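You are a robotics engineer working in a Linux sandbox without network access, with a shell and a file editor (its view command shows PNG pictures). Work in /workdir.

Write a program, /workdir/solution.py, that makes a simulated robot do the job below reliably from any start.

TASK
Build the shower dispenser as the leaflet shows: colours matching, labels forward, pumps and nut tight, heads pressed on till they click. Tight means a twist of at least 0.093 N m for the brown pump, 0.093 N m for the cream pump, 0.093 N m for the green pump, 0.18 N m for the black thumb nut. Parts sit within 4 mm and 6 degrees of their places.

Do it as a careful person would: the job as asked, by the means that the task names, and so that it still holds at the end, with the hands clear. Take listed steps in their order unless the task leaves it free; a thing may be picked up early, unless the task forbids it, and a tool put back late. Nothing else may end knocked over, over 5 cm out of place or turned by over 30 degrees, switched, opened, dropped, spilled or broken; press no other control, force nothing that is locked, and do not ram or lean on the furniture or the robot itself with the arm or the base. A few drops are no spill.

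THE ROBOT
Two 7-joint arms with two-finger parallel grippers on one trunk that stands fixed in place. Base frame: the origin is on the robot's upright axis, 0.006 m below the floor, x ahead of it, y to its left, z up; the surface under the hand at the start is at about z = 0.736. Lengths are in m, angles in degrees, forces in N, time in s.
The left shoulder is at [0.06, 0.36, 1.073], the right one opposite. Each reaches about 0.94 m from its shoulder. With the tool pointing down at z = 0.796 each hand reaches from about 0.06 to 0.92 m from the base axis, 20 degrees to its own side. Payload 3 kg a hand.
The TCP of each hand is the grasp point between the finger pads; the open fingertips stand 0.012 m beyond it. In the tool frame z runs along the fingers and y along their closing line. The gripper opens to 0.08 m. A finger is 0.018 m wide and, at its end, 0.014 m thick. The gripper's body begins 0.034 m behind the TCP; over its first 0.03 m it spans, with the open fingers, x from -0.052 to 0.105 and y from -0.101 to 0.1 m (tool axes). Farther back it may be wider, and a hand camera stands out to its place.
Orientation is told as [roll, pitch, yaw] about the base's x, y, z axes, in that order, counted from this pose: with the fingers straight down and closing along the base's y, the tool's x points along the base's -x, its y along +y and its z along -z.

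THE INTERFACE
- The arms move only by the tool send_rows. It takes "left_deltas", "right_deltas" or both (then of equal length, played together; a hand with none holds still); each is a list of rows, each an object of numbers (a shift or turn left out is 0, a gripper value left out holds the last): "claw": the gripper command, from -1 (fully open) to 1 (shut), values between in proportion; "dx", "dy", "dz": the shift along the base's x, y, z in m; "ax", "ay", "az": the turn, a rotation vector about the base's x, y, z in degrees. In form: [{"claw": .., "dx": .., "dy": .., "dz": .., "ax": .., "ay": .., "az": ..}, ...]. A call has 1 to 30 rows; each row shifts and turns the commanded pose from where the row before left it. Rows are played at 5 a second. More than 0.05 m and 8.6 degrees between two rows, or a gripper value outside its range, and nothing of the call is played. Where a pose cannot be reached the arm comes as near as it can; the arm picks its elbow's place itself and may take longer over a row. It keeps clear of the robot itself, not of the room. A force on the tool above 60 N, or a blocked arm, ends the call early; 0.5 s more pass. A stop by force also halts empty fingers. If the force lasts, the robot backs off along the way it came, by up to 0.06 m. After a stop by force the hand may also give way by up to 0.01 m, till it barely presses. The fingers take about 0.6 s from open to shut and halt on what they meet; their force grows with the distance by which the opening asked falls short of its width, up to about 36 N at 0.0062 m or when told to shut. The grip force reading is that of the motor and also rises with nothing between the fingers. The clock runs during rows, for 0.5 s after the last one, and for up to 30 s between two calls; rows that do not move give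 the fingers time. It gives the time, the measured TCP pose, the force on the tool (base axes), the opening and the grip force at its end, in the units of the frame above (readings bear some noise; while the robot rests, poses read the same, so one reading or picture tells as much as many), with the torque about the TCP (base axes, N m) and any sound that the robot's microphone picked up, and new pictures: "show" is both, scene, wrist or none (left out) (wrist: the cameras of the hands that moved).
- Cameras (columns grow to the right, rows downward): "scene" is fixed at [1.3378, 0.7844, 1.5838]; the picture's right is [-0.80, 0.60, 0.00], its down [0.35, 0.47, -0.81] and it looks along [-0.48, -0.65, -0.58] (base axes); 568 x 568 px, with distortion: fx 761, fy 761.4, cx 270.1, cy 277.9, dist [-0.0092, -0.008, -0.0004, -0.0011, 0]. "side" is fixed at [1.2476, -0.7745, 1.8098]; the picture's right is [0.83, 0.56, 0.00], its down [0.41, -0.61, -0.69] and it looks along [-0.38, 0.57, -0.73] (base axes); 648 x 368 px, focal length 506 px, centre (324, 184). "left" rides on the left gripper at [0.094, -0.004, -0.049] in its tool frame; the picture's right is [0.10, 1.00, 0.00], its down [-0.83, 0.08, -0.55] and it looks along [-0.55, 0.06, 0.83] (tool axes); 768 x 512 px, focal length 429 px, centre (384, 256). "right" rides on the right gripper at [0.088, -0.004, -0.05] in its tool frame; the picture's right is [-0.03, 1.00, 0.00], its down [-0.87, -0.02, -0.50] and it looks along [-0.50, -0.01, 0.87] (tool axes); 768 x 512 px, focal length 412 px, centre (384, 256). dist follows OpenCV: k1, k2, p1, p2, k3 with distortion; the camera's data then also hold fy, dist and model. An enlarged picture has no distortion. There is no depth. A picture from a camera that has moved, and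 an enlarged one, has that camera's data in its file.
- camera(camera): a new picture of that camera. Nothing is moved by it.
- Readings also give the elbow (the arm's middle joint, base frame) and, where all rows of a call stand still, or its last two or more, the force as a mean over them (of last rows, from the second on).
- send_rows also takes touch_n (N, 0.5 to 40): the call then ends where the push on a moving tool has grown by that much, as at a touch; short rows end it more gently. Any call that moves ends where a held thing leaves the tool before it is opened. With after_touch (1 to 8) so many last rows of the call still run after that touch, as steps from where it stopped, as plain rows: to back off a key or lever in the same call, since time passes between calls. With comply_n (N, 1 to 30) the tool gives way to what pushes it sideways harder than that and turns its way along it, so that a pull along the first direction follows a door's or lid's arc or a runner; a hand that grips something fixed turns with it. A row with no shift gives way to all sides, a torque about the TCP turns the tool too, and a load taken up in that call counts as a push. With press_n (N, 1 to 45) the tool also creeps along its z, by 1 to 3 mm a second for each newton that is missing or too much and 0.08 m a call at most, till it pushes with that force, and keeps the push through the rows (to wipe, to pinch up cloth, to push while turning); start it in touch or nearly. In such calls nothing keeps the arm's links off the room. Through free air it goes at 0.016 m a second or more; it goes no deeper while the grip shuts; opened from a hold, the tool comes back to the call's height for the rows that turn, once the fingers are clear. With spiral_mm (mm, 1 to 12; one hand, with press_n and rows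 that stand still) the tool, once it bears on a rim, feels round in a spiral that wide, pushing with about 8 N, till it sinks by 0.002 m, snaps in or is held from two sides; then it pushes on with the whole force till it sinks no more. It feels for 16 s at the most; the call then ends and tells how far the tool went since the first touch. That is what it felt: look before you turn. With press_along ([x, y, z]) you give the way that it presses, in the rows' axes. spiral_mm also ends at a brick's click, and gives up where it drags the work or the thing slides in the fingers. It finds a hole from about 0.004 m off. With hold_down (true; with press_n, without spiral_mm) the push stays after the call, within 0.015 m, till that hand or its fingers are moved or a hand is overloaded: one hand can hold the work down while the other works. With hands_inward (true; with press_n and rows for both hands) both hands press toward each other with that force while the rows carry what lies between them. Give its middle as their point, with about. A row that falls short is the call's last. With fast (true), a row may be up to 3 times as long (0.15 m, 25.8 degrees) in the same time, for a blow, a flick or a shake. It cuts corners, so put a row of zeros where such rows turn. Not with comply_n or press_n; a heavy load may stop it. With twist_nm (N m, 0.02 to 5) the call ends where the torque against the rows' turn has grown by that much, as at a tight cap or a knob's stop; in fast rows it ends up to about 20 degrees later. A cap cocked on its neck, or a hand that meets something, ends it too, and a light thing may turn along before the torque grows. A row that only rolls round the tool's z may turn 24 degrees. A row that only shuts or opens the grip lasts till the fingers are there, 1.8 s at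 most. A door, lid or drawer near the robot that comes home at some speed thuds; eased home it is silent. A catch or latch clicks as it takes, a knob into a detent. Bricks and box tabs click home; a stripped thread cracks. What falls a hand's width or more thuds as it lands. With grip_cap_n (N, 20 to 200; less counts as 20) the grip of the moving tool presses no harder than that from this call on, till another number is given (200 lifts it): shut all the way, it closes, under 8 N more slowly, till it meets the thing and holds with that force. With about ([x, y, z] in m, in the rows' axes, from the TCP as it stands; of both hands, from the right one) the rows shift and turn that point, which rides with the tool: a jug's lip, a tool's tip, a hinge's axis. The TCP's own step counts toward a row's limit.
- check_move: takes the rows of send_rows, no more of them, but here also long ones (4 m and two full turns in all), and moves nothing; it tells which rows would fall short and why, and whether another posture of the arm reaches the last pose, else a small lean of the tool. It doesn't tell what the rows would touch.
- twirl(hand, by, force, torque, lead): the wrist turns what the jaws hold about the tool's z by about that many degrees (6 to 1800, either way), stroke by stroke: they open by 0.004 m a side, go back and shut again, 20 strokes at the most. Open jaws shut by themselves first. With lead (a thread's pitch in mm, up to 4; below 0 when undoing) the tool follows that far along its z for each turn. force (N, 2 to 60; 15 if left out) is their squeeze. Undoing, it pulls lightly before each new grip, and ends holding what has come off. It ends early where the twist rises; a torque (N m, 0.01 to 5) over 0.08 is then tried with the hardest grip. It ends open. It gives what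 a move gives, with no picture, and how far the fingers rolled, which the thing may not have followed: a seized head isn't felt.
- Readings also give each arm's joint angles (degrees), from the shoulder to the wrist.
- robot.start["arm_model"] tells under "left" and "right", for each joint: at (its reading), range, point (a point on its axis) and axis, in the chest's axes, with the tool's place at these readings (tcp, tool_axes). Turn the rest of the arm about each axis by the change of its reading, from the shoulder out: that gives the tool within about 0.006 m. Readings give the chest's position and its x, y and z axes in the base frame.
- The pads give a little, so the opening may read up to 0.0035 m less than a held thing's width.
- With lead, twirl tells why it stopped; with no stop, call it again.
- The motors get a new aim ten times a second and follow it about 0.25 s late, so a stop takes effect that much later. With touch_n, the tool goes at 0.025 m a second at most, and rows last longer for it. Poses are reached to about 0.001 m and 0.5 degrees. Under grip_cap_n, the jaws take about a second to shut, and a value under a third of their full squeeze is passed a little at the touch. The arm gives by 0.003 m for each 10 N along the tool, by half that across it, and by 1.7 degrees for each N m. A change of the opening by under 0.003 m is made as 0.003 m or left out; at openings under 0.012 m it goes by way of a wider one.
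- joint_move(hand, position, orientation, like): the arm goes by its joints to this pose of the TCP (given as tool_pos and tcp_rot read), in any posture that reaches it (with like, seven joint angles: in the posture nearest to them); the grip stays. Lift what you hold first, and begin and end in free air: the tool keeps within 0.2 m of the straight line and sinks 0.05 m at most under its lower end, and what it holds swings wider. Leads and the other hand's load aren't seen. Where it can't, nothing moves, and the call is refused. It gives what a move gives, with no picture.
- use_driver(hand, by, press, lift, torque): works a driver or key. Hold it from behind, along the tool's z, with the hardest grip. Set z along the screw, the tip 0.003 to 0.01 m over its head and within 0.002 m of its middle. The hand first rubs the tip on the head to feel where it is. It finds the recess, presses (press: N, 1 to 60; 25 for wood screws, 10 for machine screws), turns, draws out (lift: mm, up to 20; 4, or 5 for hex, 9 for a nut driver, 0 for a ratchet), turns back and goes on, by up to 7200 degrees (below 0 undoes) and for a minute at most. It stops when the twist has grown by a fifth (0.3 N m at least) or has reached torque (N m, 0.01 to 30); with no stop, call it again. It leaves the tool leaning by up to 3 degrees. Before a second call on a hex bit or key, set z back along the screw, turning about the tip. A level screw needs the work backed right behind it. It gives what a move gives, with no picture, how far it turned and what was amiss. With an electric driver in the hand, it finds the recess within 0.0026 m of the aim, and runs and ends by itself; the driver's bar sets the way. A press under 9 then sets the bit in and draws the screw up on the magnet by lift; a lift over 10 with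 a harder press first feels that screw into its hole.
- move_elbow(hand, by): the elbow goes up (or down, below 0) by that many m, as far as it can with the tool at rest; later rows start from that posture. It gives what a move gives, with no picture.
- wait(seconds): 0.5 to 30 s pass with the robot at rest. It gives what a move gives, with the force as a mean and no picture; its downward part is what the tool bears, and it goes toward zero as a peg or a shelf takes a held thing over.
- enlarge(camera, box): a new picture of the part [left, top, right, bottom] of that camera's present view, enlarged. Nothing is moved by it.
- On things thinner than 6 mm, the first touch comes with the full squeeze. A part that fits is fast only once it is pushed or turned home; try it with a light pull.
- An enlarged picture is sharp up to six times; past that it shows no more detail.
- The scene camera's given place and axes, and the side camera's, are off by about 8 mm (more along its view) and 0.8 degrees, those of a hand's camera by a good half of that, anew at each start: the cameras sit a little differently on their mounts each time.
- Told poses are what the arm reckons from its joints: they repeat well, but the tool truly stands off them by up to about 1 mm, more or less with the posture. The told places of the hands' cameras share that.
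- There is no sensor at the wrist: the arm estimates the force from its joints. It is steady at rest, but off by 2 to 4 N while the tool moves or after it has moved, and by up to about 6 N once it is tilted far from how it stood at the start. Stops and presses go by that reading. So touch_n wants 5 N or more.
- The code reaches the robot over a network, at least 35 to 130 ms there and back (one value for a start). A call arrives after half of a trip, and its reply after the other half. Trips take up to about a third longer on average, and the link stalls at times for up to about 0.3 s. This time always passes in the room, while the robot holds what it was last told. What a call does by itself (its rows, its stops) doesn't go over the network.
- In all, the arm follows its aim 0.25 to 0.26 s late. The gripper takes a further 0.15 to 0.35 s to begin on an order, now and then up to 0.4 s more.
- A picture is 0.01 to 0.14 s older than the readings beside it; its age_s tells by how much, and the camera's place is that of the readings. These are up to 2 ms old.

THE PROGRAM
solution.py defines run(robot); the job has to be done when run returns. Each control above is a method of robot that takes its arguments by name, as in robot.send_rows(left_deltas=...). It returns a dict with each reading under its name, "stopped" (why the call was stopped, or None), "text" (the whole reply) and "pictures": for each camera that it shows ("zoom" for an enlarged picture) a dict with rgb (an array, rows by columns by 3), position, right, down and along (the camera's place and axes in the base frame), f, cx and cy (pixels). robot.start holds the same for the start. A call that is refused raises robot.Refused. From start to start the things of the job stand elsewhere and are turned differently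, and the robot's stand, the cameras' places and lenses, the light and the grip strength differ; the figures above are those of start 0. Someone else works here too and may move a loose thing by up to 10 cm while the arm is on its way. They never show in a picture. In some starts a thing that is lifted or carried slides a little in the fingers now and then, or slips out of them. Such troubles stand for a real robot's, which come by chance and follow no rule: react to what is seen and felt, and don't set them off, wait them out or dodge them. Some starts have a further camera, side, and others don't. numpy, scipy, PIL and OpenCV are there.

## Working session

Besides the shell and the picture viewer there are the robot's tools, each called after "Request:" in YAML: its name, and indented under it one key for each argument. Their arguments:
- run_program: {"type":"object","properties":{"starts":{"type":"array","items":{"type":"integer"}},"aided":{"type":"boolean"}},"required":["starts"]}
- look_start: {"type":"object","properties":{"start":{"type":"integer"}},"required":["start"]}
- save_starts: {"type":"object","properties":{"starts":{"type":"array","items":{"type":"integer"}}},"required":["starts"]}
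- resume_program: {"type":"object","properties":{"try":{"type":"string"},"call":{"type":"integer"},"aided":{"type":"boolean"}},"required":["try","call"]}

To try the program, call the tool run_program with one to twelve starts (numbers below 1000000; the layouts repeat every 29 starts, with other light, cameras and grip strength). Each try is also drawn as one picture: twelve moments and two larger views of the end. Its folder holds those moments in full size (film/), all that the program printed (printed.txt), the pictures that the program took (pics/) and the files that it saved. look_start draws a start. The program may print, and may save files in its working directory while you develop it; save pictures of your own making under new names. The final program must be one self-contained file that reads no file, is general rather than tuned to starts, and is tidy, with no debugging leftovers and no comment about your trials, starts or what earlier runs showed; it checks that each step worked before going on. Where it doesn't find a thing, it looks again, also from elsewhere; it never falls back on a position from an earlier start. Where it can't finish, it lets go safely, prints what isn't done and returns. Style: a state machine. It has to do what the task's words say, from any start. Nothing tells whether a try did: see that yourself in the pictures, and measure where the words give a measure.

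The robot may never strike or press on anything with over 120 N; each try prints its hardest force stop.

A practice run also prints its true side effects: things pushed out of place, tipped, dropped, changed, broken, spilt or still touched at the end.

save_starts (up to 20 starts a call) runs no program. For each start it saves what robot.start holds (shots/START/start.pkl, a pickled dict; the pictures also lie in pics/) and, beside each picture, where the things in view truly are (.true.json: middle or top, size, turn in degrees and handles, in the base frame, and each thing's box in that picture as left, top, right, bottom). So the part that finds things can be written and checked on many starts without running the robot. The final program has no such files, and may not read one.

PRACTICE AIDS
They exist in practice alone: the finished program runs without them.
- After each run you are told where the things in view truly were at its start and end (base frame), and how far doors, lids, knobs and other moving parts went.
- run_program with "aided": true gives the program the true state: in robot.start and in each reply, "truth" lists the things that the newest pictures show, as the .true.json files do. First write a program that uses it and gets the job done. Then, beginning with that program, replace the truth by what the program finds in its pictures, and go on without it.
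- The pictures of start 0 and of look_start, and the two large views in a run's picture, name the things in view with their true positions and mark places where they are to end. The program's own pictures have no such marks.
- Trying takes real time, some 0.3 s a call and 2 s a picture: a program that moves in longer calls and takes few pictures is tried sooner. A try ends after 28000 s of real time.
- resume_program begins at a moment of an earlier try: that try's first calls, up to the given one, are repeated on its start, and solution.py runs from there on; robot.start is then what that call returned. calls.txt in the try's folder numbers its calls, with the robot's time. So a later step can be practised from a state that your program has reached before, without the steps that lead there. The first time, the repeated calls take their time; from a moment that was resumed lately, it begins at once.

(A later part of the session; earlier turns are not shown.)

```bash
cd /workdir && cat src/c_vision.py
```

```text
from b_models import *
# ---------------------------------------------------------------- pictures

class Mount:
    """What is known of one camera: the correction of its told place, and how it shows the board and the table."""

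    def __init__(self):
        self.pose, self.board, self.wood = np.eye(4), np.log([110, 125, 110]), np.array([0.4, 0.24, -0.2])


class View:
    """A picture with its camera."""

    def __init__(self, picture, mount=None, tool=None, width=None):
        self.rgb, self.f = np.ascontiguousarray(picture["rgb"]), picture["f"]
        self.centre = np.array([picture["cx"], picture["cy"]]) - 0.5
        self.size = np.array(self.rgb.shape[1::-1])
        axes = np.array([picture["right"], picture["down"], picture["along"]]).T
        self.told = pose(Rotation.from_matrix(axes).as_matrix(), picture["position"])
        self.mount, self.slack, self.tool, self.width = mount or Mount(), np.zeros(6), tool, width
        self.blinds = [] if tool is None else [Body(gripper_shape(width), tool)]

    @cached_property
    def smooth(self):
        return cv2.GaussianBlur(self.rgb.astype(np.float32), (0, 0), 0.8)

    @property
    def pose(self):
        return nudged(self.told @ self.mount.pose, self.slack)

    @property
    def eye(self):
        return self.pose[:3, 3]

    def project(self, points):
        """Pixels and depths of points."""
        place = self.pose
        local = (points - place[:3, 3]) @ place[:3, :3]
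        return self.centre + self.f * local[..., :2] / np.maximum(local[..., 2:], 1e-3), local[..., 2]

    def within(self, pixels, border=4):
        return ((pixels > border) & (pixels < self.size - 1 - border)).all(-1)

    def sees(self, points, bodies=(), swell=1 * MM):
        seen, eye = self.within(self.project(points)[0]), self.eye
        for body, margin in [(b, 3 * MM) for b in self.blinds] + [(b, swell) for b in bodies]:
            seen[seen] = ~body.hides(points[seen], eye, margin)
        return seen

    def colours(self, points):
        return sample(self.smooth, self.project(points)[0])

    def balance(self, board, wood):
        """Takes the colours at these points of the board and of the table as the measure of all others."""
        if len(board) > 20:
            self.mount.board = np.median(np.log(self.colours(board) + 8), axis=0)
        self.board = self.mount.board
        if len(board) > 20 and len(wood) > 20:
            self.mount.wood = np.median(self.hues(wood), axis=1)
        self.wood = self.mount.wood

    def hues(self, points):
        """Light, redness and blueness at these points, as logarithms against the board's."""
        red, green, blue = np.moveaxis(np.log(self.colours(points) + 8) - self.board, -1, 0)
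        return (red + green + blue) / 3, red - green, blue - green

    def shows(self, colour, points):
        """How likely it is that this colour is what shows at each point."""
        (light, red, blue), (wood_light, wood_red, wood_blue) = self.hues(points), self.wood
        margins = {"green": (-0.08 - red - blue, 0.05 - red, 0.02 - blue),
                   "brown": (red - max(0.2, wood_red - 0.03), (wood_light - 0.15 - light) / 3),
                   "cream": ((light - 0.1) / 3, 0.55 * (wood_red - wood_blue) + 0.04 - red + blue, red + blue - 0.03),
                   "black": ((-0.12 - light) / 3, red + blue - 0.08, blue + 0.05),
                   "steel": (red + blue - 0.07, blue + 0.04, red - 0.02),
                   "blue": (blue - 0.08, 0.04 - red)}[colour]
        return special.expit(np.array(margins) / 0.02).prod(0)

    def fingertips(self):
        """The trace of the camera's own fingertips, which does not depend on where the arm stands."""
        rigid = copy.copy(self)
        rigid.slack, rigid.blinds = np.zeros(6), []
        return traces(Body(fingertip_shape(self.width), self.tool), [rigid])

    @cached_property
    def edge_distances(self):
        """For eight directions, the distance from each pixel to an edge that runs that way, in quarter pixels."""
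        roots = 2 * np.sqrt(cv2.GaussianBlur(self.smooth, (0, 0), 0.7) + 15)
        grey = unit(roots)
        slopes = [cv2.Sobel(roots, -1, *order, scale=0.25) for order in ((1, 0), (0, 1))]
        gx, gy = (2.4 * g - 1.4 * grey * (g * grey).sum(-1, keepdims=True) for g in slopes)
        double = ((gx + 1j * gy) ** 2).mean(-1)
        slope = 100 * np.sqrt(double)
        edges = cv2.Canny(slope.real.astype(np.int16), slope.imag.astype(np.int16), 35, 75, L2gradient=True) > 0
        way = np.angle(-double, deg=True) / 2
        maps = [cv2.distanceTransform(np.uint8(~edges | (np.abs(wrap(way - 22.5 * k, 180)) > 24)), cv2.DIST_L2, 3)
                for k in range(8)]
        return np.uint8(np.minimum(maps, 63) * 4)

    def edges(self, pixels, normals, reach):
        """Offsets along the normals to the likeliest edge within reach pixels, and how clear each is (0 to 1)."""
        steps = np.arange(-np.ceil(reach) - 2, np.ceil(reach) + 2.5)
        aside = np.array([-1.5, 0, 1.5])[:, None, None, None] * (normals[:, ::-1] * [1, -1])[:, None]
        strips = sample(self.smooth, pixels[:, None] + steps[:, None] * normals[:, None] + aside)
        middle = strips.mean(0)
        across = contrast(middle[:, 2:], middle[:, :-2])
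        sideways = contrast(strips[0], strips[2])[:, 2:-2] / 1.5
        before, here, after = across[:, :-2], across[:, 1:-1], across[:, 2:]
        strength = here / np.sqrt(middle[:, 2:-2].mean(-1) + 15)
        clear = ((here >= before) & (here > after) & (here > 1.7 * sideways)) * strength ** 2 / (strength ** 2 + 0.4)
        best = (clear * (1 + 0.1 * np.log1p(strength)) * np.exp(-(steps[2:-2] / reach) ** 2)).argmax(1)
        a, b, c, clear = (values[np.arange(len(best)), best] for values in (before, here, after, clear))
        return steps[best + 2] + np.clip(0.5 * (a - c) / np.minimum(a - 2 * b + c, -1e-6), -0.5, 0.5), clear


def sample(image, pixels):
    flat = np.clip(pixels, -9999, 9999).reshape(-1, 2).astype(np.float32)
    padded = np.vstack([flat, np.zeros((256 - len(flat) % 256, 2), np.float32)]).reshape(-1, 256, 2)
    values = cv2.remap(image, padded, None, cv2.INTER_LINEAR, borderMode=cv2.BORDER_REPLICATE)
    return values.reshape((-1,) + image.shape[2:])[:len(flat)].reshape(pixels.shape[:-1] + image.shape[2:])


def contrast(a, b):
    """How much two colours differ; a change of hue counts for more than a change of light."""
    change, grey = a - b, a + b + 1
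    light = np.einsum("...k,...k", change, grey) ** 2 / np.einsum("...k,...k", grey, grey)
    return np.sqrt(np.maximum(light + 6 * (np.einsum("...k,...k", change, change) - light), 0) / 3)


class Trace:
    """The edges of a body that a view should show."""

    def __init__(self, body, view, others=(), most=400):
        self.body, self.view = body, view
        shape, eye = body.shape, apply(inverse(body.pose), view.eye)
        index = np.flatnonzero(shape.outline(eye))
        index = index[view.within(view.project(apply(body.pose, shape.points[index]))[0])]
        stride = len(index) // most + 1
        index = index[::stride]
        index = index[~shape.hides(shape.points[index], eye)]
        self.index = index[view.sees(apply(body.pose, shape.points[index]), [b for b in others if b is not body])]
        sight = unit(eye - shape.points[self.index])
        self.lengths = shape.lengths[self.index] * norm(np.cross(shape.tangents[self.index], sight))

    def match(self, reach, growth=1.0):
        """Seeks each edge within reach metres of where it should be."""
        body, view = self.body, self.view
        self.points = apply(body.pose, body.shape.points[self.index] * growth)
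        self.pixels, depths = view.project(self.points)
        ahead = view.project(self.points + 1e-4 * body.shape.tangents[self.index] @ body.pose[:3, :3].T)[0]
        self.normals = unit(ahead - self.pixels)[:, ::-1] * [1, -1]
        self.reach = float(np.clip(reach * view.f / np.median(depths), 1.5, 40))
        self.offsets, self.clear = view.edges(self.pixels, self.normals, self.reach)
        spread = 0.35 * self.reach
        self.weights = self.lengths * self.clear / (1 + (self.offsets / spread) ** 2) / (spread + 0.5) ** 2
        slant = ((self.pixels - view.centre) * self.normals).sum(1) / view.f
        self.slopes = np.c_[self.normals, -slant] * (view.f / depths[:, None]) @ view.pose[:3, :3].T
        return self

    def rates(self, origin):
        """Pixels of offset for each unit of a shift, and of a turn about origin."""
        return np.c_[self.slopes, np.cross(self.points - origin, self.slopes)]

    @property
    def hits(self):
        return self.clear * np.exp(-(self.offsets / (0.75 * self.reach)) ** 2)


def traces(body, views, others=(), most=400):
    return [trace for trace in (Trace(body, view, others, most) for view in views) if len(trace.index) > 5]


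def agreement(body, views, others=(), reach=1.5 * MM):
    """The share of the body's edges that the views confirm."""
    matched = [trace.match(reach) for trace in traces(body, views, others)]
    return sum(t.hits @ t.lengths for t in matched) / (sum(t.lengths.sum() for t in matched) + 5)


def likeness(shape, poses, moves, views, others=(), blur=3 * MM):
    """A quick guess of agreement() for each of many poses near one place, after each of these moves."""
    centre = apply(poses, shape.middle).mean(0)
    falloff = np.arange(256, dtype=np.float32) / 4
    hits, total = np.zeros((len(poses), len(moves))), np.full(len(poses), 1e-6)
    for view in views:
        middle, depth = view.project(centre)
        if depth < 0.03 or not view.within(middle, -shape.radius * view.f / depth):
            continue
        eyes = apply(inverse(poses), view.eye)
        weights = shape.outline(eyes) * shape.lengths * np.sqrt(1.001 - (unit(eyes) @ shape.tangents.T) ** 2)
        sums, count = weights.sum(1), 64
        marks = (np.cumsum(sums) - sums)[:, None] + sums[:, None] * (np.arange(count) + 0.5) / count
        index = np.searchsorted(np.cumsum(weights), marks) % weights.shape[1]
        points = apply(poses, shape.points[index])
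        pixels = view.project(points)[0]
        ahead = view.project(apply(poses, (shape.points + 1e-4 * shape.tangents)[index]))[0]
        way = np.round(heading(ahead - pixels) / 22.5).astype(np.int32) % 8
        seen = view.sees(points.reshape(-1, 3), others).reshape(index.shape).astype(np.float32)
        spots = pixels.round().astype(np.int32) @ np.int32([1, view.size[0]]) + way * np.int32(view.size.prod())
        steps = (view.project(centre + moves)[0] - middle).round().astype(np.int32) @ np.int32([1, view.size[0]])
        near = np.exp(-(falloff * np.float32(depth / (blur * view.f))) ** 2)
        found = near[view.edge_distances.take(spots[..., None] + steps, mode="clip")]
        hits += (seen[:, None] @ found)[:, 0]
        total += seen.sum(1)
    return hits / (0.7 * total + 0.3 * total.max() + 5)[:, None]


FREE = (0.01, 0.01, 0.01, 0.3, 0.3, 0.3)
LEVEL = (0.01, 0.01, 1e-6, 1e-6, 1e-6, 0.3)


def fit(body, views, reaches, others=(), freedom=FREE, axes=np.eye(3), stretch=None):
    """Moves a body till its edges lie on those of the views.

    reaches: how far edges are sought (mm), round by round. freedom: how far it is likely to be off, along and
    about the axes. stretch: rows that tell along which of its own axes it may also grow; gives that growth.
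    """
    first, growth = body.pose, np.ones(3)
    stretch = np.zeros((0, 3)) if stretch is None else np.array(stretch, float)
    both = np.kron(np.eye(2), axes)
    prior = np.eye(6 + len(stretch)) * 400
    prior[:6, :6] = both @ np.diag(np.array(freedom) ** -2.0) @ both.T
    for reach in reaches:
        shown = traces(body, views, others)
        for _ in range(2):
            normal, pull = prior.copy(), prior[:, :6] @ difference(body.pose, first)
            for trace in shown:
                trace.match(reach * MM, growth)
                swelling = (trace.slopes @ body.pose[:3, :3] * body.shape.points[trace.index]) @ stretch.T
                rates = np.c_[trace.rates(body.pose[:3, 3]), swelling]
                normal += rates.T @ (rates * trace.weights[:, None])
                pull += rates.T @ (trace.weights * trace.offsets)
            step = np.linalg.solve(normal, pull)
            body.pose, growth = nudged(body.pose, step), growth + step[6:] @ stretch
    return growth


# ---------------------------------------------------------------- the fixture

TABLE_HEIGHT = 0.736
SLACK = np.array([0.5 * MM] * 3 + [0.001] * 3)


def find_board(views):
    """A rough pose of the work board: the large oblong that is greener and darker than the wood round it."""
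    cell = 0.008
    xs, ys = np.arange(0.1, 1.3, cell), np.arange(-1.0, 1.0, cell)
    floor = np.stack(np.meshgrid(xs, ys, [TABLE_HEIGHT], indexing="ij"), -1)[:, :, 0]
    votes, counts = np.zeros((2,) + floor.shape[:2], np.float32)
    for view in views:
        pixels = view.project(floor)[0]
        seen = view.within(pixels)
        colour = np.log(sample(cv2.blur(view.smooth, (5, 5)), pixels) + 4)
        green, light = colour[..., 1] - colour[..., 0], colour[..., 0]
        if seen.sum() > 500:
            wood = seen & (light >= np.percentile(light[seen], 60))
            green, light = green - np.median(green[wood]), light - np.median(light[wood])
            votes += seen * np.where((green > 0.07) & (light < -0.25) & (light > -1.4), 1, -1)
            counts += seen
    votes /= np.maximum(counts, 1)
    patch = np.stack(np.meshgrid(*[np.arange(-55, 56) * cell] * 2, [0], indexing="ij"), -1)[:, :, 0]
    half = np.array([np.ptp(BOARD_X), np.ptp(BOARD_Y)]) * MM / 2
    best = (-np.inf, None)
    for yaw in range(0, 180, 2):
        outside = (np.abs(patch @ turn(Z, yaw)[:3, :2]) - half).max(-1)
        mask = (outside < 0) * 1.0 - ((outside > 0.01) & (outside < 0.06))
        score = cv2.filter2D(votes, -1, (mask / np.abs(mask).sum()).astype(np.float32), borderType=cv2.BORDER_CONSTANT)
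        if score.max() > best[0]:
            best = (score.max(), shift(floor.reshape(-1, 3)[score.argmax()]) @ turn(Z, yaw))
    return best[1] if best[0] > 0.25 else None


def calibrate(fixture, views, tips, reaches, others=()):
    """Fits the places of the cameras and, given fingertips to go by, the fixture's pose and size. Gives its growth."""
    mounts = list({id(view.mount): view.mount for view in views}.values())
    growth = 1.0
    for reach in reaches:
        shown = traces(fixture, views, others, 900)
        slack = SLACK if reach < 4 else SLACK / 100
        spreads = np.concatenate([[0.02, 0.02, 0.02, 1e-7, 1e-7, 0.1, 0.05] if tips else [1e-7] * 7]
                                 + [[0.004] * 3 + [0.01] * 3] * len(mounts) + [slack] * len(shown))
        for _ in range(2):
            normal = np.diag(spreads ** -2.0)
            pull = -normal @ np.concatenate([np.zeros(7)] + [difference(np.eye(4), m.pose) for m in mounts]
                                            + [trace.view.slack for trace in shown])
            for k, trace in enumerate(shown):
                trace.match(reach * MM, growth)
                camera, origin = trace.view.pose, fixture.pose[:3, 3]
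                own = -trace.rates(camera[:3, 3])
                rates = np.c_[trace.rates(origin), (trace.slopes * (trace.points - origin)).sum(1),
                              own @ np.kron(np.eye(2), camera[:3, :3]), own]
                at = np.r_[0:7, 7 + 6 * mounts.index(trace.view.mount) + np.arange(6),
                           7 + 6 * (len(mounts) + k) + np.arange(6)]
                normal[np.ix_(at, at)] += rates.T @ (rates * trace.weights[:, None])
                pull[at] += rates.T @ (trace.weights * trace.offsets)
            for trace in tips:
                camera = trace.match(MM).view.pose
                rates = -trace.rates(camera[:3, 3]) @ np.kron(np.eye(2), camera[:3, :3])
                at = 7 + 6 * mounts.index(trace.view.mount) + np.arange(6)
                normal[np.ix_(at, at)] += rates.T @ (rates * trace.weights[:, None])
                pull[at] += rates.T @ (trace.weights * trace.offsets)
            step = np.linalg.solve(normal, pull)
            fixture.pose, growth = nudged(fixture.pose, step), growth * (1 + step[6])
            steps = step[7:].reshape(-1, 6)
            for mount, move in zip(mounts, steps):
                mount.pose = mount.pose @ nudged(np.eye(4), move)
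            for trace, move in zip(shown, steps[len(mounts):]):
                trace.view.slack = trace.view.slack + move
    return growth


def seat_camera(tips):
    """Shifts a hand's camera till it sees its own fingertips where they are."""
    body, mount = tips[0].body, tips[0].view.mount
    mount.pose = np.eye(4)
    depths, moves = box([0], [0], np.arange(-18, 19) * MM), box(*[np.arange(-14, 14, 0.5) * MM] * 2, [0])
    score = -(norm(depths[:, None] + moves) / 0.04) ** 2 * len(tips)
    for trace in tips:
        axes = trace.view.pose[:3, :3].T
        score += likeness(body.shape, shift(depths @ axes) @ trace.body.pose, moves @ axes, [trace.view], blur=0.6 * MM)
    depth, move = np.unravel_index(score.argmax(), score.shape)
    mount.pose = shift(-depths[depth] - moves[move])


def find_fixture(rough, views):
    """The fixture and the kit's scale, or None. This calibrates the cameras of the views."""
    tips = [trace for view in views for trace in view.fingertips()]
    for least, scale in itertools.product((0.68, 0.55), (1.0, 1.06, 0.95)):
        for view in views:
            view.slack = np.zeros(6)
        for mount in {trace.view.mount for trace in tips}:
            seat_camera([trace for trace in tips if trace.view.mount is mount])
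        board = Body(board_shape(scale), rough @ shift([0, -np.mean(BOARD_Y) * MM, 0]))
        for reaches in ((35, 25, 18), (15, 12, 8, 5)):
            scale *= calibrate(board, views, tips, reaches)
            board.shape = board_shape(scale)
        shape = fixture_shape(scale)
        ways = [Body(shape, about(board.middle, turn(Z, yaw)) @ board.pose) for yaw in (0, 180)]
        fixture = max(ways, key=lambda body: agreement(body, views, reach=5 * MM))
        for reaches in ((8, 6, 4), (3, 2, 1.2)):
            scale *= calibrate(fixture, views, tips, reaches)
            fixture.shape = fixture_shape(scale)
        if agreement(fixture, views) > least:
            return fixture, scale
    return None


# ---------------------------------------------------------------- the things round the board

def edge_support(starts, ends, views):
    """How well the views show a straight edge between each of these pairs of points."""
    points = np.linspace(*np.broadcast_arrays(starts, ends), 24)
    hits = total = 0
    for view in views:
        pixels = view.project(points)[0]
        seen = view.within(pixels)
        way = np.round(heading(pixels[-1] - pixels[0]) / 22.5).astype(int) % 8
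        column, row = np.moveaxis(np.clip(pixels.round(), 0, view.size - 1).astype(int), -1, 0)
        hits = hits + (seen * np.exp(-(view.edge_distances[way, row, column] / 8) ** 2)).sum(0)
        total = total + seen.sum(0)
    return hits / (total + 20)


def find_leaflet(table, views):
    """The leaflet on its stand behind the board. table is the fixture's frame, lowered to the table's top."""
    places = table @ shift(box([0], np.arange(0.125, 0.3, 0.002), [0]))[:, None] @ turn(Z, np.arange(-15, 15, 0.5))
    support = edge_support(apply(places, -0.17 * X), apply(places, 0.17 * X), views)
    foot = places[np.unravel_index(support.argmax(), support.shape)]
    ends = []
    for side in (-1, 1):
        corners = box(side * np.arange(0.08, 0.36, 0.001), [0], [0])
        support = edge_support(apply(foot, corners), apply(foot, corners + [0, 0.11, 0.204]), views)
        ends.append(corners[np.flatnonzero(support > 0.55 * support.max())[-1], 0] - side * 1.5 * MM)
    scale = (ends[1] - ends[0]) / 0.391
    leaflet = Body(leaflet_shape(scale), foot @ shift([np.mean(ends), 0.086 * scale, 0]))
    leaflet.shape = leaflet_shape(scale * fit(leaflet, views, (4, 3), freedom=LEVEL, stretch=[[1, 1, 1]])[0])
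    return leaflet if 0.85 < scale < 1.35 else None


def find_basket(table, views):
    """The basket, by its rim round the blue cloth in it."""
    cells = box(np.arange(-0.9, 0.9, 0.01), np.arange(-0.4, 0.4, 0.01), [0.04])
    blue = np.zeros(len(cells))
    for view in (view for view in views if view.tool is not None):
        blue += view.sees(apply(table, cells)) * (view.shows("blue", apply(table, cells)) - 0.5)
    if (blue > 0).sum() < 30:
        return None
    cloth = np.median(cells[blue > 0], axis=0) * [1, 1, 0]
    offsets, heights, best = np.arange(0.08, 0.2, 0.0015), np.arange(0.072, 0.105, 0.002), (0, None)
    for yaw in np.arange(-10, 11):
        place = table @ shift(cloth) @ turn(Z, yaw)
        sides, middles = place @ turn(Z, [0, 90, 180, 270]), box(offsets, [0], heights)
        support = edge_support(apply(sides, middles - 0.08 * Y), apply(sides, middles + 0.08 * Y), views)
        likely = np.abs(offsets - np.array([0.12, 0.155, 0.12, 0.155])[:, None]) < 0.04
        support = (support.reshape(4, len(offsets), -1) + 0.3 * offsets[:, None]) * likely[..., None]
        score = support.max(1).sum(0)
        if score.max() > best[0]:
            east, north, west, south = offsets[support[..., score.argmax()].argmax(1)] + 2 * MM
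            shape = basket_shape((east + west) / 2 / MM, (north + south) / 2 / MM, heights[score.argmax()] / MM + 1)
            best = (score.max(), Body(shape, place @ shift([(east - west) / 2, (north - south) / 2, 0])))
    return best[1]
```

```bash
cd /workdir && cat src/d_scene.py src/e_arm.py
```

```text
from c_vision import *
# ---------------------------------------------------------------- the scene

class Obstacles:
    """Points to keep clear of, above a ground whose height is given by a function."""

    FAR = 0.025

    def __init__(self, points, ground):
        self.tree, self.ground = cKDTree(points, balanced_tree=False, compact_nodes=False), ground

    def gaps(self, centres, radii):
        """The least gap that each group of balls leaves."""
        distance = self.tree.query(centres, distance_upper_bound=np.max(radii) + self.FAR, eps=0.02)[0]
        return (np.minimum(distance, centres[..., 2] - self.ground(centres)) - radii).min(-1, initial=self.FAR)


class Part(Body):
    """A loose part of the kit. Its pose is None while it is not known where it is."""

    def __init__(self, kind, colour, shape):
        super().__init__(shape)
        self.kind, self.colour, self.name = kind, colour, f"{colour} {kind}"
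        self.clarity = 0.45 if self.name == "green head" else 0.62
        self.core = (shape.solids[0].min(0) + shape.solids[0].max(0)) / 2

    @property
    def centre(self):
        return apply(self.pose, self.core)

    def lies(self):
        """The orientations in which the part can rest, as poses that put its core at the origin."""
        side = turn(X, 90)
        ways = {"bottle": [(np.eye(4), 90, 10), (side, 360, 10), (turn(X, 55), 360, 15)],
                "pump": [(side, 360, 6), (turn(X, 79), 360, 6), (np.eye(4), 1, 1)],
                "plate": [(np.eye(4), 360, 4), (turn(X, 171), 360, 4)],
                "nut": [(np.eye(4), 1, 1), (side, 180, 20)],
                "head": [(way, 360, 15) for way in [*turn(X, [0, -25, 25, 180]), *side @ turn(Z, [-76, 76])]]}
        turns = [turn(Z, np.arange(0, span, step)) @ way for way, span, step in ways[self.kind]]
        return np.concatenate(turns) @ shift(-self.core)


class Scene:
    """What is known about the things on the table."""

    def __init__(self):
        self.fixture, self.furniture, self.parts, self.order = None, [], {}, COLOURS
        self.random = np.random.default_rng(0)

    def furnish(self, fixture, scale):
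        self.fixture, self.furniture, self.unit = fixture, [fixture], scale * MM
        self.table = fixture.pose @ shift(-Z * BOARD_DEPTH * self.unit)
        for kind, make in PART_SHAPES.items():
            shape = make(scale)
            for colour in {"plate": ["steel"], "nut": ["black"]}.get(kind, COLOURS):
                self.parts[kind, colour] = Part(kind, colour, shape)

    def at(self, millimetres):
        """Points of the fixture."""
        return apply(self.fixture.pose, np.asarray(millimetres) * self.unit)

    def seat(self, part):
        """The pose of a part in the finished dispenser."""
        if part.kind in ("plate", "nut"):
            point = {"plate": [0, POCKETS[1, 1], POST[2]], "nut": POST + Z * PLATE}[part.kind]
        else:
            point = POCKETS[self.order.index(part.colour)] + Z * SEAT_HEIGHTS[part.kind]
        return self.fixture.pose @ shift(np.array(point) * self.unit)

    def bodies(self, without=()):
        return self.furniture + [part for part in self.parts.values() if part.pose is not None and part not in without]

    def ground(self, points):
        if self.fixture is None:
            return TABLE_HEIGHT + 0.29
        local = (points - self.fixture.pose[:3, 3]) @ self.fixture.pose[:3, :2] / self.unit
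        inside = (np.abs(local[..., 0]) < BOARD_X[1]) & (local[..., 1] > BOARD_Y[0]) & (local[..., 1] < BOARD_Y[1])
        return np.where(inside, self.fixture.pose[2, 3], self.table[2, 3])

    def obstacles(self, without=()):
        skins = [apply(body.pose, body.shape.skin) for body in self.bodies(without)]
        return Obstacles(np.vstack(skins + [np.zeros((1, 3))]), self.ground)

    def clearance(self, points, without=(), most=0.015):
        """The least gap from each group of points to the bodies; below zero where it sinks into one."""
        return np.min([body.clearances(points, most).min(-1) for body in self.bodies(without)], axis=0)

    def balance(self, view):
        if self.fixture is None:
            return view
        board = self.at(box(np.linspace(*BOARD_X, 90), np.linspace(*BOARD_Y, 36), [2]))
        wood = self.at(box(np.linspace(-400, 400, 60), (-260, -230, -200, -185, 125, 140, 155), [2 - BOARD_DEPTH]))
        view.balance(*(spots[view.sees(spots, self.bodies())] for spots in (board, wood)))
        return view

    # -- finding parts

    def tint(self, colour, points, views, others, doubt=0.1):
        """How surely each point shows this colour in all views that see it."""
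        total = count = 0
        for view in views:
            seen = view.sees(points, others)
            total, count = total + seen * np.sqrt(view.shows(colour, points)), count + seen
        return (total / (count + doubt)) ** 2

    def seeds(self, part, views, near, radius):
        """Places where the part's colour stands out, the likeliest first."""
        size, height = {"bottle": (0.02, 0.024), "plate": (0.04, 0.004)}.get(part.kind, (0.01, 0.012))
        step, others = size / 2.5, self.bodies([part])
        span = np.arange(-radius, radius, step)
        cells = box(span, span, [0]) + near
        cells[:, 2] = self.ground(cells) + height
        tint = np.zeros(len(cells))
        local = np.abs(apply(inverse(self.table), cells)[:, :2]) / [0.42, 0.26]
        remoteness = np.clip(local.max(1), 1, None)
        close = remoteness < 1.7
        tint[close] = self.tint(part.colour, cells[close], views, others, 1.0)
        tint = tint.reshape(len(span), -1)
        blob = ndimage.gaussian_filter(tint, 1.3) - 0.9 * ndimage.gaussian_filter(tint, 5)
        peaks = np.flatnonzero((blob == ndimage.maximum_filter(blob, 7)) & (blob > 0.025))
        seeds = list(cells[peaks[np.argsort(-blob.ravel()[peaks] / remoteness[peaks] ** 3)]])
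        return seeds[:1] + list(self.at(RACK_HOLES + Z * COLLAR / 2)) * (part.kind == "pump") + seeds[1:24]

    def credit(self, part, views):
        """How well the views bear out the part's outline and colour at its pose."""
        others, solid = self.bodies([part]), part.shape.solids[0]
        inner = apply(part.pose, part.core + 0.6 * (solid - part.core)[::len(solid) // 40 + 1])
        seen = sum(view.sees(inner, others) for view in views) > 0
        tint = self.tint(part.colour, inner[seen], views, others).mean() if seen.any() else 0
        corners = apply(part.pose, part.shape.corners)
        sunk = np.percentile(self.ground(corners) - corners[:, 2], 97)
        return agreement(part, views, others) * min(1, 0.4 + 1.5 * tint) * (sunk < 5 * MM)

    def settle(self, part, guess, views):
        """Fits the part from a rough guess, and gives its credit there."""
        others = self.bodies([part])
        for blur in (4 * MM, 3 * MM):
            spins = self.random.normal(size=(60, 3)) * 2.2 * blur / part.shape.radius * (np.arange(60) > 0)[:, None]
            poses = about(apply(guess, part.core), pose(Rotation.from_rotvec(spins).as_matrix())) @ guess
            moves = box(*[np.arange(-2, 3) * 0.7 * blur] * 3)
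            scores = likeness(part.shape, poses, moves, views, others, blur) - norm(moves)
            which, move = np.unravel_index(scores.argmax(), scores.shape)
            guess = shift(moves[move]) @ poses[which]
        part.pose = guess
        fit(part, views, (4, 2.5, 1.5), others)
        if part.kind == "head" and self.bore_shows(part, views) == (tilt(part.pose) < 90) and abs(part.pose[2, 2]) > 0.7:
            part.pose = part.pose @ about(part.core, turn(Y, 180))
            fit(part, views, (4, 2.5, 1.5), others)
        return self.credit(part, views)

    def bore_shows(self, head, views):
        """Whether the upper end of a head is dark in its middle, as its underside is."""
        end = (HEAD + 0.5 if tilt(head.pose) < 90 else -0.5)
        points = apply(head.pose, np.vstack([ring(1, end, sides=8), ring(7, end, sides=8)]) * self.unit)
        lights = [view.hues(points)[0] for view in views if view.sees(points, self.bodies(), 0).all()]
        return sum(np.median(light[8:]) - light[:8].mean() - 0.2 for light in lights) > 0

    def guesses(self, part, seed, views):
        """The three best poses for a part that rests near the seed, each with its score."""
        lies, found = part.lies(), []
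        blur, count = {"bottle": (4.5 * MM, 7), "plate": (5 * MM, 14)}.get(part.kind, (3 * MM, 4))
        moves = box(*[np.arange(-count, count + 1) * blur] * 2, [0])
        rise = self.ground(seed) - apply(lies, part.shape.corners)[..., 2].min(1) - seed[2]
        poses = shift(seed + np.outer(rise, Z)) @ lies
        if seed[2] > self.ground(seed) + 0.04:
            poses = shift(seed - part.core)[None]
        scores = likeness(part.shape, poses, moves, views, self.bodies([part]), blur)
        for _ in range(3):
            which, move = np.unravel_index(scores.argmax(), scores.shape)
            found.append((scores[which, move], shift(moves[move]) @ poses[which]))
            scores[norm(difference(poses, poses[which])[:, 3:]) < 0.7] = 0
        return found

    def find(self, part, views, near=None, radius=0.65):
        """Seeks a part that lies loose, and tells whether it was found."""
        seeds = self.seeds(part, views, self.fixture.middle if near is None else near, radius)
        best = (0.7 * part.clarity, None)
        for first in range(0, len(seeds), 4):
            guesses = [guess for seed in seeds[first:first + 4] for guess in self.guesses(part, seed, views)]
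            guesses.sort(key=lambda guess: -guess[0])
            for score, guess in guesses[:4]:
                if score > max(0.8 * guesses[0][0], 0.2):
                    best = max(best, (self.settle(part, guess, views), part.pose), key=lambda item: item[0])
            if best[0] > part.clarity:
                break
        part.pose = best[1]
        return part.pose is not None
from d_scene import *
# ---------------------------------------------------------------- the arms

TOOL_DOWN = np.diag([-1.0, 1.0, -1.0])
WIDEST = 0.08


class Trouble(Exception):
    """A step did not work out; the state machine decides how to go on."""


def balls(radius, xs, ys, zs):
    centres = box(xs, ys, zs)
    return np.c_[centres, np.full(len(centres), radius)] * MM


# Balls (x, y, z, radius) that fill one finger, counted from its pad, and the gripper's body, in tool axes.
FINGER = np.vstack([balls(3, (-6.3, 0, 6.3), (3, 7.3, 11.7), (9.3, 3, -3)), balls(7, (-4, 4), [17.3], [-28])]
                   + [balls(4.5, (-5.5, 0, 5.5), [y], [z]) for y, z in ((12, -9), (15.5, -15), (19, -21))])
PALM = np.vstack([balls(10, (-9, 9), np.linspace(-89, 89, 15), [-44]), balls(22, [0], np.linspace(-80, 80, 11), [-60]),
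                  balls(28, [0], np.linspace(-76, 76, 7), (-84, -106)), balls(9, [-44], (-9, 9), (-56, -67, -78)),
                  balls(25, [100], [0], [-68])]
                 + [balls(11, [x], [0], [z]) for x, z in ((38, -92), (53, -86), (68, -80))])
WRIST = np.vstack([balls(47, [0], [0], (-145, -170, -195, -220)), balls(25, (-15, 15), (50, 78), [-137]),
                   balls(20, (-26, 26), (-15, 15), [-128]), balls(15, [0], (-58, -82), [-124])])


def pads(width):
    return [(FINGER + [0, width / 2, 0, 0]) * [1, side, 1, 1] for side in (-1, 1)]


def tool_room(tools, widths, obstacles):
    """The gap between the gripper, at each of these poses, and the obstacles."""
    room = np.full(len(tools), Obstacles.FAR)
    groups = [(PALM, 0, 1.5 * MM), (FINGER, 1, 0), (FINGER * [1, -1, 1, 1], -1, 0), (WRIST, 0, 4 * MM)]
    for group, side, allowance in groups:
        hopeful = room > -2 * MM
        places = (tools @ shift(np.multiply.outer(widths, side * Y / 2)))[hopeful]
        room[hopeful] = np.minimum(room[hopeful], obstacles.gaps(apply(places, group[:, :3]), group[:, 3] + allowance))
    return room


def enlarged(robot, camera, place, points):
    """A picture from the camera at that place, enlarged to show these points."""
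    first = robot.start["pictures"][camera]
    size = np.array(first["rgb"].shape[1::-1])
    local = apply(inverse(place), points)
    pixels = np.clip([first["cx"], first["cy"]] + first["f"] * local[:, :2] / np.maximum(local[:, 2:], 0.01), 0, size)
    half = size / 2 * np.clip(((np.ptp(pixels, axis=0) + 30) / size).max(), 0.2, 1)
    middle = np.clip((pixels.min(0) + pixels.max(0)) / 2, half, size - half)
    return robot.enlarge(camera=camera, box=np.r_[middle - half, middle + half].round().tolist())["pictures"]["zoom"]


class Balls:
    """The robot's arms, for what they hide from the fixed cameras."""

    def __init__(self, hands):
        self.centres, self.radii = [], []
        for hand in hands:
            tool = np.vstack(pads(hand.width) + [PALM, WRIST])
            self.centres += [*hand.chain.limbs(hand.posture)[0], *apply(hand.pose, tool[:, :3])]
            self.radii += [*hand.chain.limb_radii, *tool[:, 3]]

    def hides(self, points, eye, swell):
        sight, centres = points - eye, self.centres - eye
        along = unit(sight) @ centres.T
        near = norm(centres) ** 2 - along ** 2 < (np.array(self.radii) + swell / 2) ** 2
        return (near & (along < norm(sight)[:, None])).any(1)


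class Chain:
    """The kinematics of one arm, for many postures at once."""

    def __init__(self, model, chest):
        self.at = np.radians(model["at"])
        self.low, self.high = np.radians(model["range"]).T
        self.points, self.axes = apply(chest, model["point"]), unit(model["axis"]) @ chest[:3, :3].T
        self.tool = chest @ pose(Rotation.from_matrix(np.transpose(model["tool_axes"])).as_matrix(), model["tcp"])
        self.twists = np.zeros((7, 4, 4))
        self.twists[:, :3, :3] = np.cross(np.eye(3), self.axes[:, None])
        self.twists[:, :3, 3] = np.cross(self.points, self.axes)
        self.squares = self.twists @ self.twists
        self.rest = np.radians([0, 20, 0, 95, 0, 70, -45])
        shoulder, upper, elbow, wrist = self.points[1:5]
        forearm = self.axes[4] * np.sign(self.axes[4] @ (wrist - elbow))
        limbs = [(1, shoulder + k * (upper - shoulder), 0.075) for k in (0, 0.25, 0.5, 0.75)]
        limbs += [(3, elbow + k * self.axes[3], 0.065) for k in (-0.05, 0.05)]
        limbs += [(3, wrist - k * forearm, 0.063) for k in (0.33, 0.28, 0.23)]
        limbs += [(4, wrist + k * self.axes[5], 0.056) for k in (-0.01, 0.035, 0.08)]
        limbs += [(4, wrist - back * forearm + k * self.axes[5], 0.045)
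                  for back, k in ((0.18, 0.05), (0.13, 0.075), (0.07, 0.085))]
        self.limb_joints, self.limb_centres, self.limb_radii = (np.array(column) for column in zip(*limbs))

    def links(self, postures):
        change = (np.atleast_2d(postures) - self.at)[..., None, None]
        links = np.eye(4) + np.sin(change) * self.twists + (1 - np.cos(change)) * self.squares
        for joint in range(1, 7):
            links[:, joint] = links[:, joint - 1] @ links[:, joint]
        return links

    def forward(self, postures):
        return self.links(postures)[:, -1] @ self.tool

    def limbs(self, postures):
        links = self.links(postures)[:, self.limb_joints]
        return (links[..., :3, :3] @ self.limb_centres[..., None])[..., 0] + links[..., :3, 3]

    def jacobian(self, postures):
        links = self.links(postures)
        tools = links[:, -1] @ self.tool
        axes = np.einsum("njab,jb->nja", links[..., :3, :3], self.axes)
        points = np.einsum("njab,jb->nja", links[..., :3, :3], self.points) + links[..., :3, 3]
        return tools, np.concatenate([np.cross(axes, tools[:, None, :3, 3] - points), axes], 2).transpose(0, 2, 1)

    def solve(self, goals, postures, rounds=12, liking=None):
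        """Postures near the given ones (drawn towards liking) for these tool poses, and which are reached."""
        postures = np.array(np.broadcast_to(postures, (len(goals), 7)))
        for k in range(rounds):
            tools, jacobian = self.jacobian(postures)
            error = difference(tools, goals)[..., None]
            drift = np.zeros_like(postures)
            if liking is not None and k < rounds - 6:
                drift = (liking - postures) * [0, 0.2, 0.4, 0.1, 0.25, 0.1, 0]
                drift += 0.8 * (np.clip(postures, self.low + 0.4, self.high - 0.4) - postures)
            elif np.abs(error).max(initial=0) < 1e-4:
                break
            back = jacobian.transpose(0, 2, 1)
            step = drift + (back @ np.linalg.solve(jacobian @ back + 4e-4 * np.eye(6),
                                                   error - jacobian @ drift[..., None]))[..., 0]
            step *= 0.5 / np.maximum(np.abs(step).max(1, keepdims=True), 0.5)
            postures = np.clip(postures + step, self.low + 0.06, self.high - 0.06)
        return postures, norm(error[..., 0]) < 1e-3

    def postures_for(self, goals, swivel=0.0):
        """A natural posture for each tool pose, with the elbow swung out by about swivel radians."""
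        seeds = np.tile(self.rest, (len(goals), 1))
        wrists = goals[:, :3, 3] - 0.2 * goals[:, :3, 2] - self.points[0]
        seeds[:, 0] = np.radians(heading(wrists)) * self.axes[0, 2] - 0.8 * swivel
        seeds[:, 2] = swivel
        tools, jacobian = self.jacobian(seeds)
        local = np.swapaxes(tools[:, :3, :3], 1, 2) @ goals[:, :3, :3]
        roll = np.arctan2(local[:, 1, 0] - local[:, 0, 1], local[:, 0, 0] + local[:, 1, 1])
        seeds[:, 6] += roll * (jacobian[:, 3:, 6] * tools[:, :3, 2]).sum(1)
        return self.solve(goals, seeds, 22, seeds)

    def strain(self, postures):
        """How awkward postures are: 0 for easy ones, above 1 near a joint's stop or a singularity."""
        postures = np.atleast_2d(postures)
        jacobian = self.jacobian(postures)[1] * np.array([1, 1, 1, 0.4, 0.4, 0.4])[:, None]
        agility = np.sqrt(np.abs(np.linalg.eigvalsh(jacobian @ jacobian.transpose(0, 2, 1))[:, 0]))
        spare = np.minimum(postures - self.low, self.high - postures).min(1)
        stretched = np.clip((0.75 - postures[:, 3]) / 0.17, 0, None)
        return (0.025 / (agility + 1e-6)) ** 2 + (0.1 / np.maximum(spare, 1e-3)) ** 2 + stretched ** 2


class Hand:
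    """One arm with its gripper and camera."""

    def __init__(self, robot, name, scene):
        start = robot.start
        self.robot, self.name, self.scene, self.other = robot, name, scene, None
        self.chain = Chain(start["arm_model"][name], pose(np.transpose(start["chest axes"]), start["chest position"]))
        self.load, self.hold = None, None
        self.note(start)
        self.lens = inverse(self.pose) @ View(start["pictures"][name]).told
        self.mount = Mount()
        self.berth = pose(TOOL_DOWN, self.chain.points[0] * [1, 1.65, 1] + [0.33, 0, 0.12])
        self.random = np.random.default_rng(0)

    # -- calls

    def note(self, reply):
        def read(key):
            return np.array(reply[f"{self.name}_{key}"], float)

        self.pose = pose(Rotation.from_euler("xyz", read("tcp_rot"), degrees=True).as_matrix() @ TOOL_DOWN,
                         read("tool_pos"))
        self.posture, self.force = np.radians(read("joint angles")), read("ft_force")
        self.width, self.torque = float(read("gripper_width")), read("ft_torque")
        self.stopped, self.text = reply["stopped"], reply["text"]
        if self.load:
            self.load.pose = self.pose @ self.hold

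    def rows(self, steps, claw=None, **options):
        """Plays steps (a shift and a rotation vector each) in one call."""
        rows = [dict(zip(("dx", "dy", "dz", "ax", "ay", "az"), map(float, np.r_[s[:3], np.degrees(s[3:])])))
                for s in steps]
        if claw is not None:
            rows[0]["claw"] = float(np.clip(claw, -1, 1))
        self.note(self.robot.send_rows(**{f"{self.name}_deltas": rows}, **options))

    def slide(self, goal, pace=0.02, **options):
        """Goes straight to a pose, pace metres a row. Tells whether it went all the way."""
        step = difference(self.pose, goal)
        count = len(line(self.pose, goal, pace, 7))
        for done in range(0, count, 30):
            self.rows([step / count] * min(30, count - done), **options)
            if self.stopped:
                return False
        return True

    def jaws(self, width, **options):
        self.rows(np.zeros((2, 6)), claw=1 - 2 * width / WIDEST, **options)

    def swing_to(self, posture, goal=None):
        goal = self.chain.forward(posture)[0] if goal is None else goal
        angles = Rotation.from_matrix(goal[:3, :3] @ TOOL_DOWN).as_euler("xyz", degrees=True)
        try:
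            self.note(self.robot.joint_move(hand=self.name, position=goal[:3, 3].tolist(),
                                            orientation=angles.tolist(), like=np.degrees(posture).tolist()))
        except self.robot.Refused as refusal:
            raise Trouble(f"the {self.name} arm refused a move: {refusal}") from None
        if self.stopped:
            raise Trouble(f"the {self.name} arm was stopped: {self.stopped}")

    def picture(self, points=None):
        """A view from the hand's camera, enlarged to show these points if any are given."""
        if points is None:
            picture = self.robot.camera(camera=self.name)["pictures"][self.name]
        else:
            picture = enlarged(self.robot, self.name, self.camera, points)
        return self.scene.balance(View(picture, self.mount, self.pose, self.width))

    # -- room

    @property
    def camera(self):
        return self.pose @ self.lens @ self.mount.pose

    def bulk(self, postures):
        """Balls that fill the whole arm at these postures: their centres and radii."""
        tool = np.vstack([WRIST[:4], balls(50, [0], (-65, 0, 65), [-80]), balls(35, [90], [0], [-72]),
                          balls(35, [0], (-35, 35), [-15])])
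        centres = np.concatenate([self.chain.limbs(postures), apply(self.chain.forward(postures), tool[:, :3])], 1)
        return centres, np.r_[self.chain.limb_radii, tool[:, 3]]

    def limb_room(self, postures, obstacles):
        return obstacles.gaps(self.chain.limbs(postures)[:, 4:], self.chain.limb_radii[4:] + 8 * MM)

    def room(self, postures, obstacles):
        """The gap that the arm and its load leave to the obstacles and to the other arm."""
        tools = self.chain.forward(postures)
        room = np.minimum(tool_room(tools, self.width, obstacles), self.limb_room(postures, obstacles))
        if self.load:
            skin = self.load.shape.skin
            room = np.minimum(room, obstacles.gaps(apply(tools @ self.hold, skin[::len(skin) // 150 + 1]), 0.0))
        (mine, radii), (theirs, others) = self.bulk(postures), self.other.bulk(self.other.posture)
        apart = norm(mine[:, :, None] - theirs[0]) - radii[:, None] - others
        return np.minimum(room, apart.min((1, 2)) - 0.03)

    def near(self, tools):
        return norm(tools[:, :3, 3] - 0.207 * tools[:, :3, 2] - self.chain.points[0]) < 0.81

    def reach(self, tools, obstacles):
        """For each tool pose, a posture whose limbs are clear, and its cost: infinite where there is none."""
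        postures, costs = np.tile(self.chain.rest, (len(tools), 1)), np.full(len(tools), np.inf)
        for swivel in (0.0, -0.9, 0.9):
            todo = np.flatnonzero(self.near(tools) & (costs > 0.7))
            if len(todo):
                found, reached = self.chain.postures_for(tools[todo], swivel)
                strain, room = self.chain.strain(found), self.limb_room(found, obstacles)
                cost = strain + 0.1 * abs(swivel) + 0.05 * found[:, 4] ** 2 + 0.5 * (1 - room / Obstacles.FAR)
                better = reached & (strain < 1) & (room > 3 * MM) & (cost < costs[todo])
                postures[todo[better]], costs[todo[better]] = found[better], cost[better]
        return postures, costs

    # -- travel

    def route(self, target, obstacles):
        """Postures to swing through, in turn, to reach the target posture with nothing in the way."""
        ends = np.array([self.posture, target])
        end_room, tools = self.room(ends, obstacles), self.chain.forward(ends)

        def clear(a, b):
            way = np.linspace(a, b, int(np.abs(b - a) @ [0.8, 0.8, 0.7, 0.6, 0.3, 0.3, 0.15] / 0.025) + 2)
            from_ends = np.abs(way[:, None] - ends).max(2)
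            needed = np.minimum((end_room - 2 * MM + 0.05 * from_ends).min(1), 0.9 * Obstacles.FAR)
            return all((self.room(way[k::4], obstacles) >= needed[k::4]).all() for k in (2, 0, 1, 3) if k < len(way))

        if clear(*ends):
            return [target]
        for height in tools[:, 2, 3].max() + np.array([0.0, 0.05, 0.12, 0.2, 0.3]):
            raised = tools.copy()
            raised[:, 2, 3] = height
            first, second = self.chain.solve(raised, ends)[0]
            for stops in ([first], [second], [first, second]):
                if all(clear(a, b) for a, b in zip([ends[0]] + stops, stops + [target])):
                    return stops + [target]
        trees = [[(ends[0], [])], [(ends[1], [])]]
        for attempt in range(240):
            grown, waiting = trees[attempt % 2], trees[1 - attempt % 2]
            stop = ends[0] + self.random.random(7) * (ends[1] - ends[0]) + self.random.normal(size=7) * 0.3
            stop[1] -= 0.4 * self.random.random()
            stop = np.clip(stop, self.chain.low + 0.2, self.chain.high - 0.2)
            parent, trail = min(grown, key=lambda node: norm(node[0] - stop))
            if stop[3] > 0.6 and clear(parent, stop):
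                grown.append((stop, trail + [stop]))
                partner, rest = min(waiting, key=lambda node: norm(node[0] - stop))
                if clear(stop, partner):
                    stops = trail + [stop] + rest[::-1]
                    return (stops[::-1] if attempt % 2 else stops) + [target]
        raise Trouble(f"the {self.name} arm finds no clear way")

    def travel(self, target, goal=None):
        """Takes the arm through free air to a posture, whose tool pose is goal."""
        if goal is not self.berth and not self.other.load:
            self.other.park()
        legs, last = [], self.posture
        for stop in self.route(target, self.scene.obstacles(without=[self.load])):
            count = int((np.abs(stop - last) / [0.8, 0.8, 0.8, 0.8, 1.0, 1.0, 2.5]).max()) + 1
            legs += list(np.linspace(last, stop, count + 1)[1:])
            last = stop
        for leg in legs[:-1]:
            self.swing_to(leg)
        self.swing_to(target, goal)

    def choose(self, tools, costs, margin=0.015):
        """The best of these tool poses to go to: its whole cost, its posture and the pose; or None."""
        obstacles = self.scene.obstacles(without=[self.load])
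        keep = np.flatnonzero(np.isfinite(costs) & self.near(tools))
        keep = keep[np.argsort(costs[keep])[:400]]
        keep = keep[tool_room(tools[keep], self.width, obstacles) > margin]
        postures, strain = self.reach(tools[keep], obstacles)
        total = costs[keep] + strain + 0.12 * np.abs(postures - self.posture).max(1, initial=0)
        if not np.isfinite(total).any():
            return None
        return total.min(), postures[total.argmin()], tools[keep[total.argmin()]]

    def aims(self, eyes, target):
        """Tool poses that point the camera from each eye at the target, rolled in twelve ways, and their costs."""
        cameras = frame(target - np.atleast_2d(eyes), [0.6, 0.79, 0.1], eyes)[:, None] @ turn(Z, np.arange(0, 360, 30))
        tools = cameras @ inverse(self.lens @ self.mount.pose)
        lean = angle(tools[..., :3, 2], -Z)
        return tools, np.where(lean < 75, (lean / 70) ** 2, np.inf)

    @property
    def parked(self):
        return norm(self.pose[:3, 3] - self.berth[:3, 3]) < 0.02

    def park(self):
        """Takes the arm up and to its own side, out of the other's way."""
        if not self.parked:
            self.travel(self.chain.postures_for(self.berth[None])[0][0], self.berth)
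```

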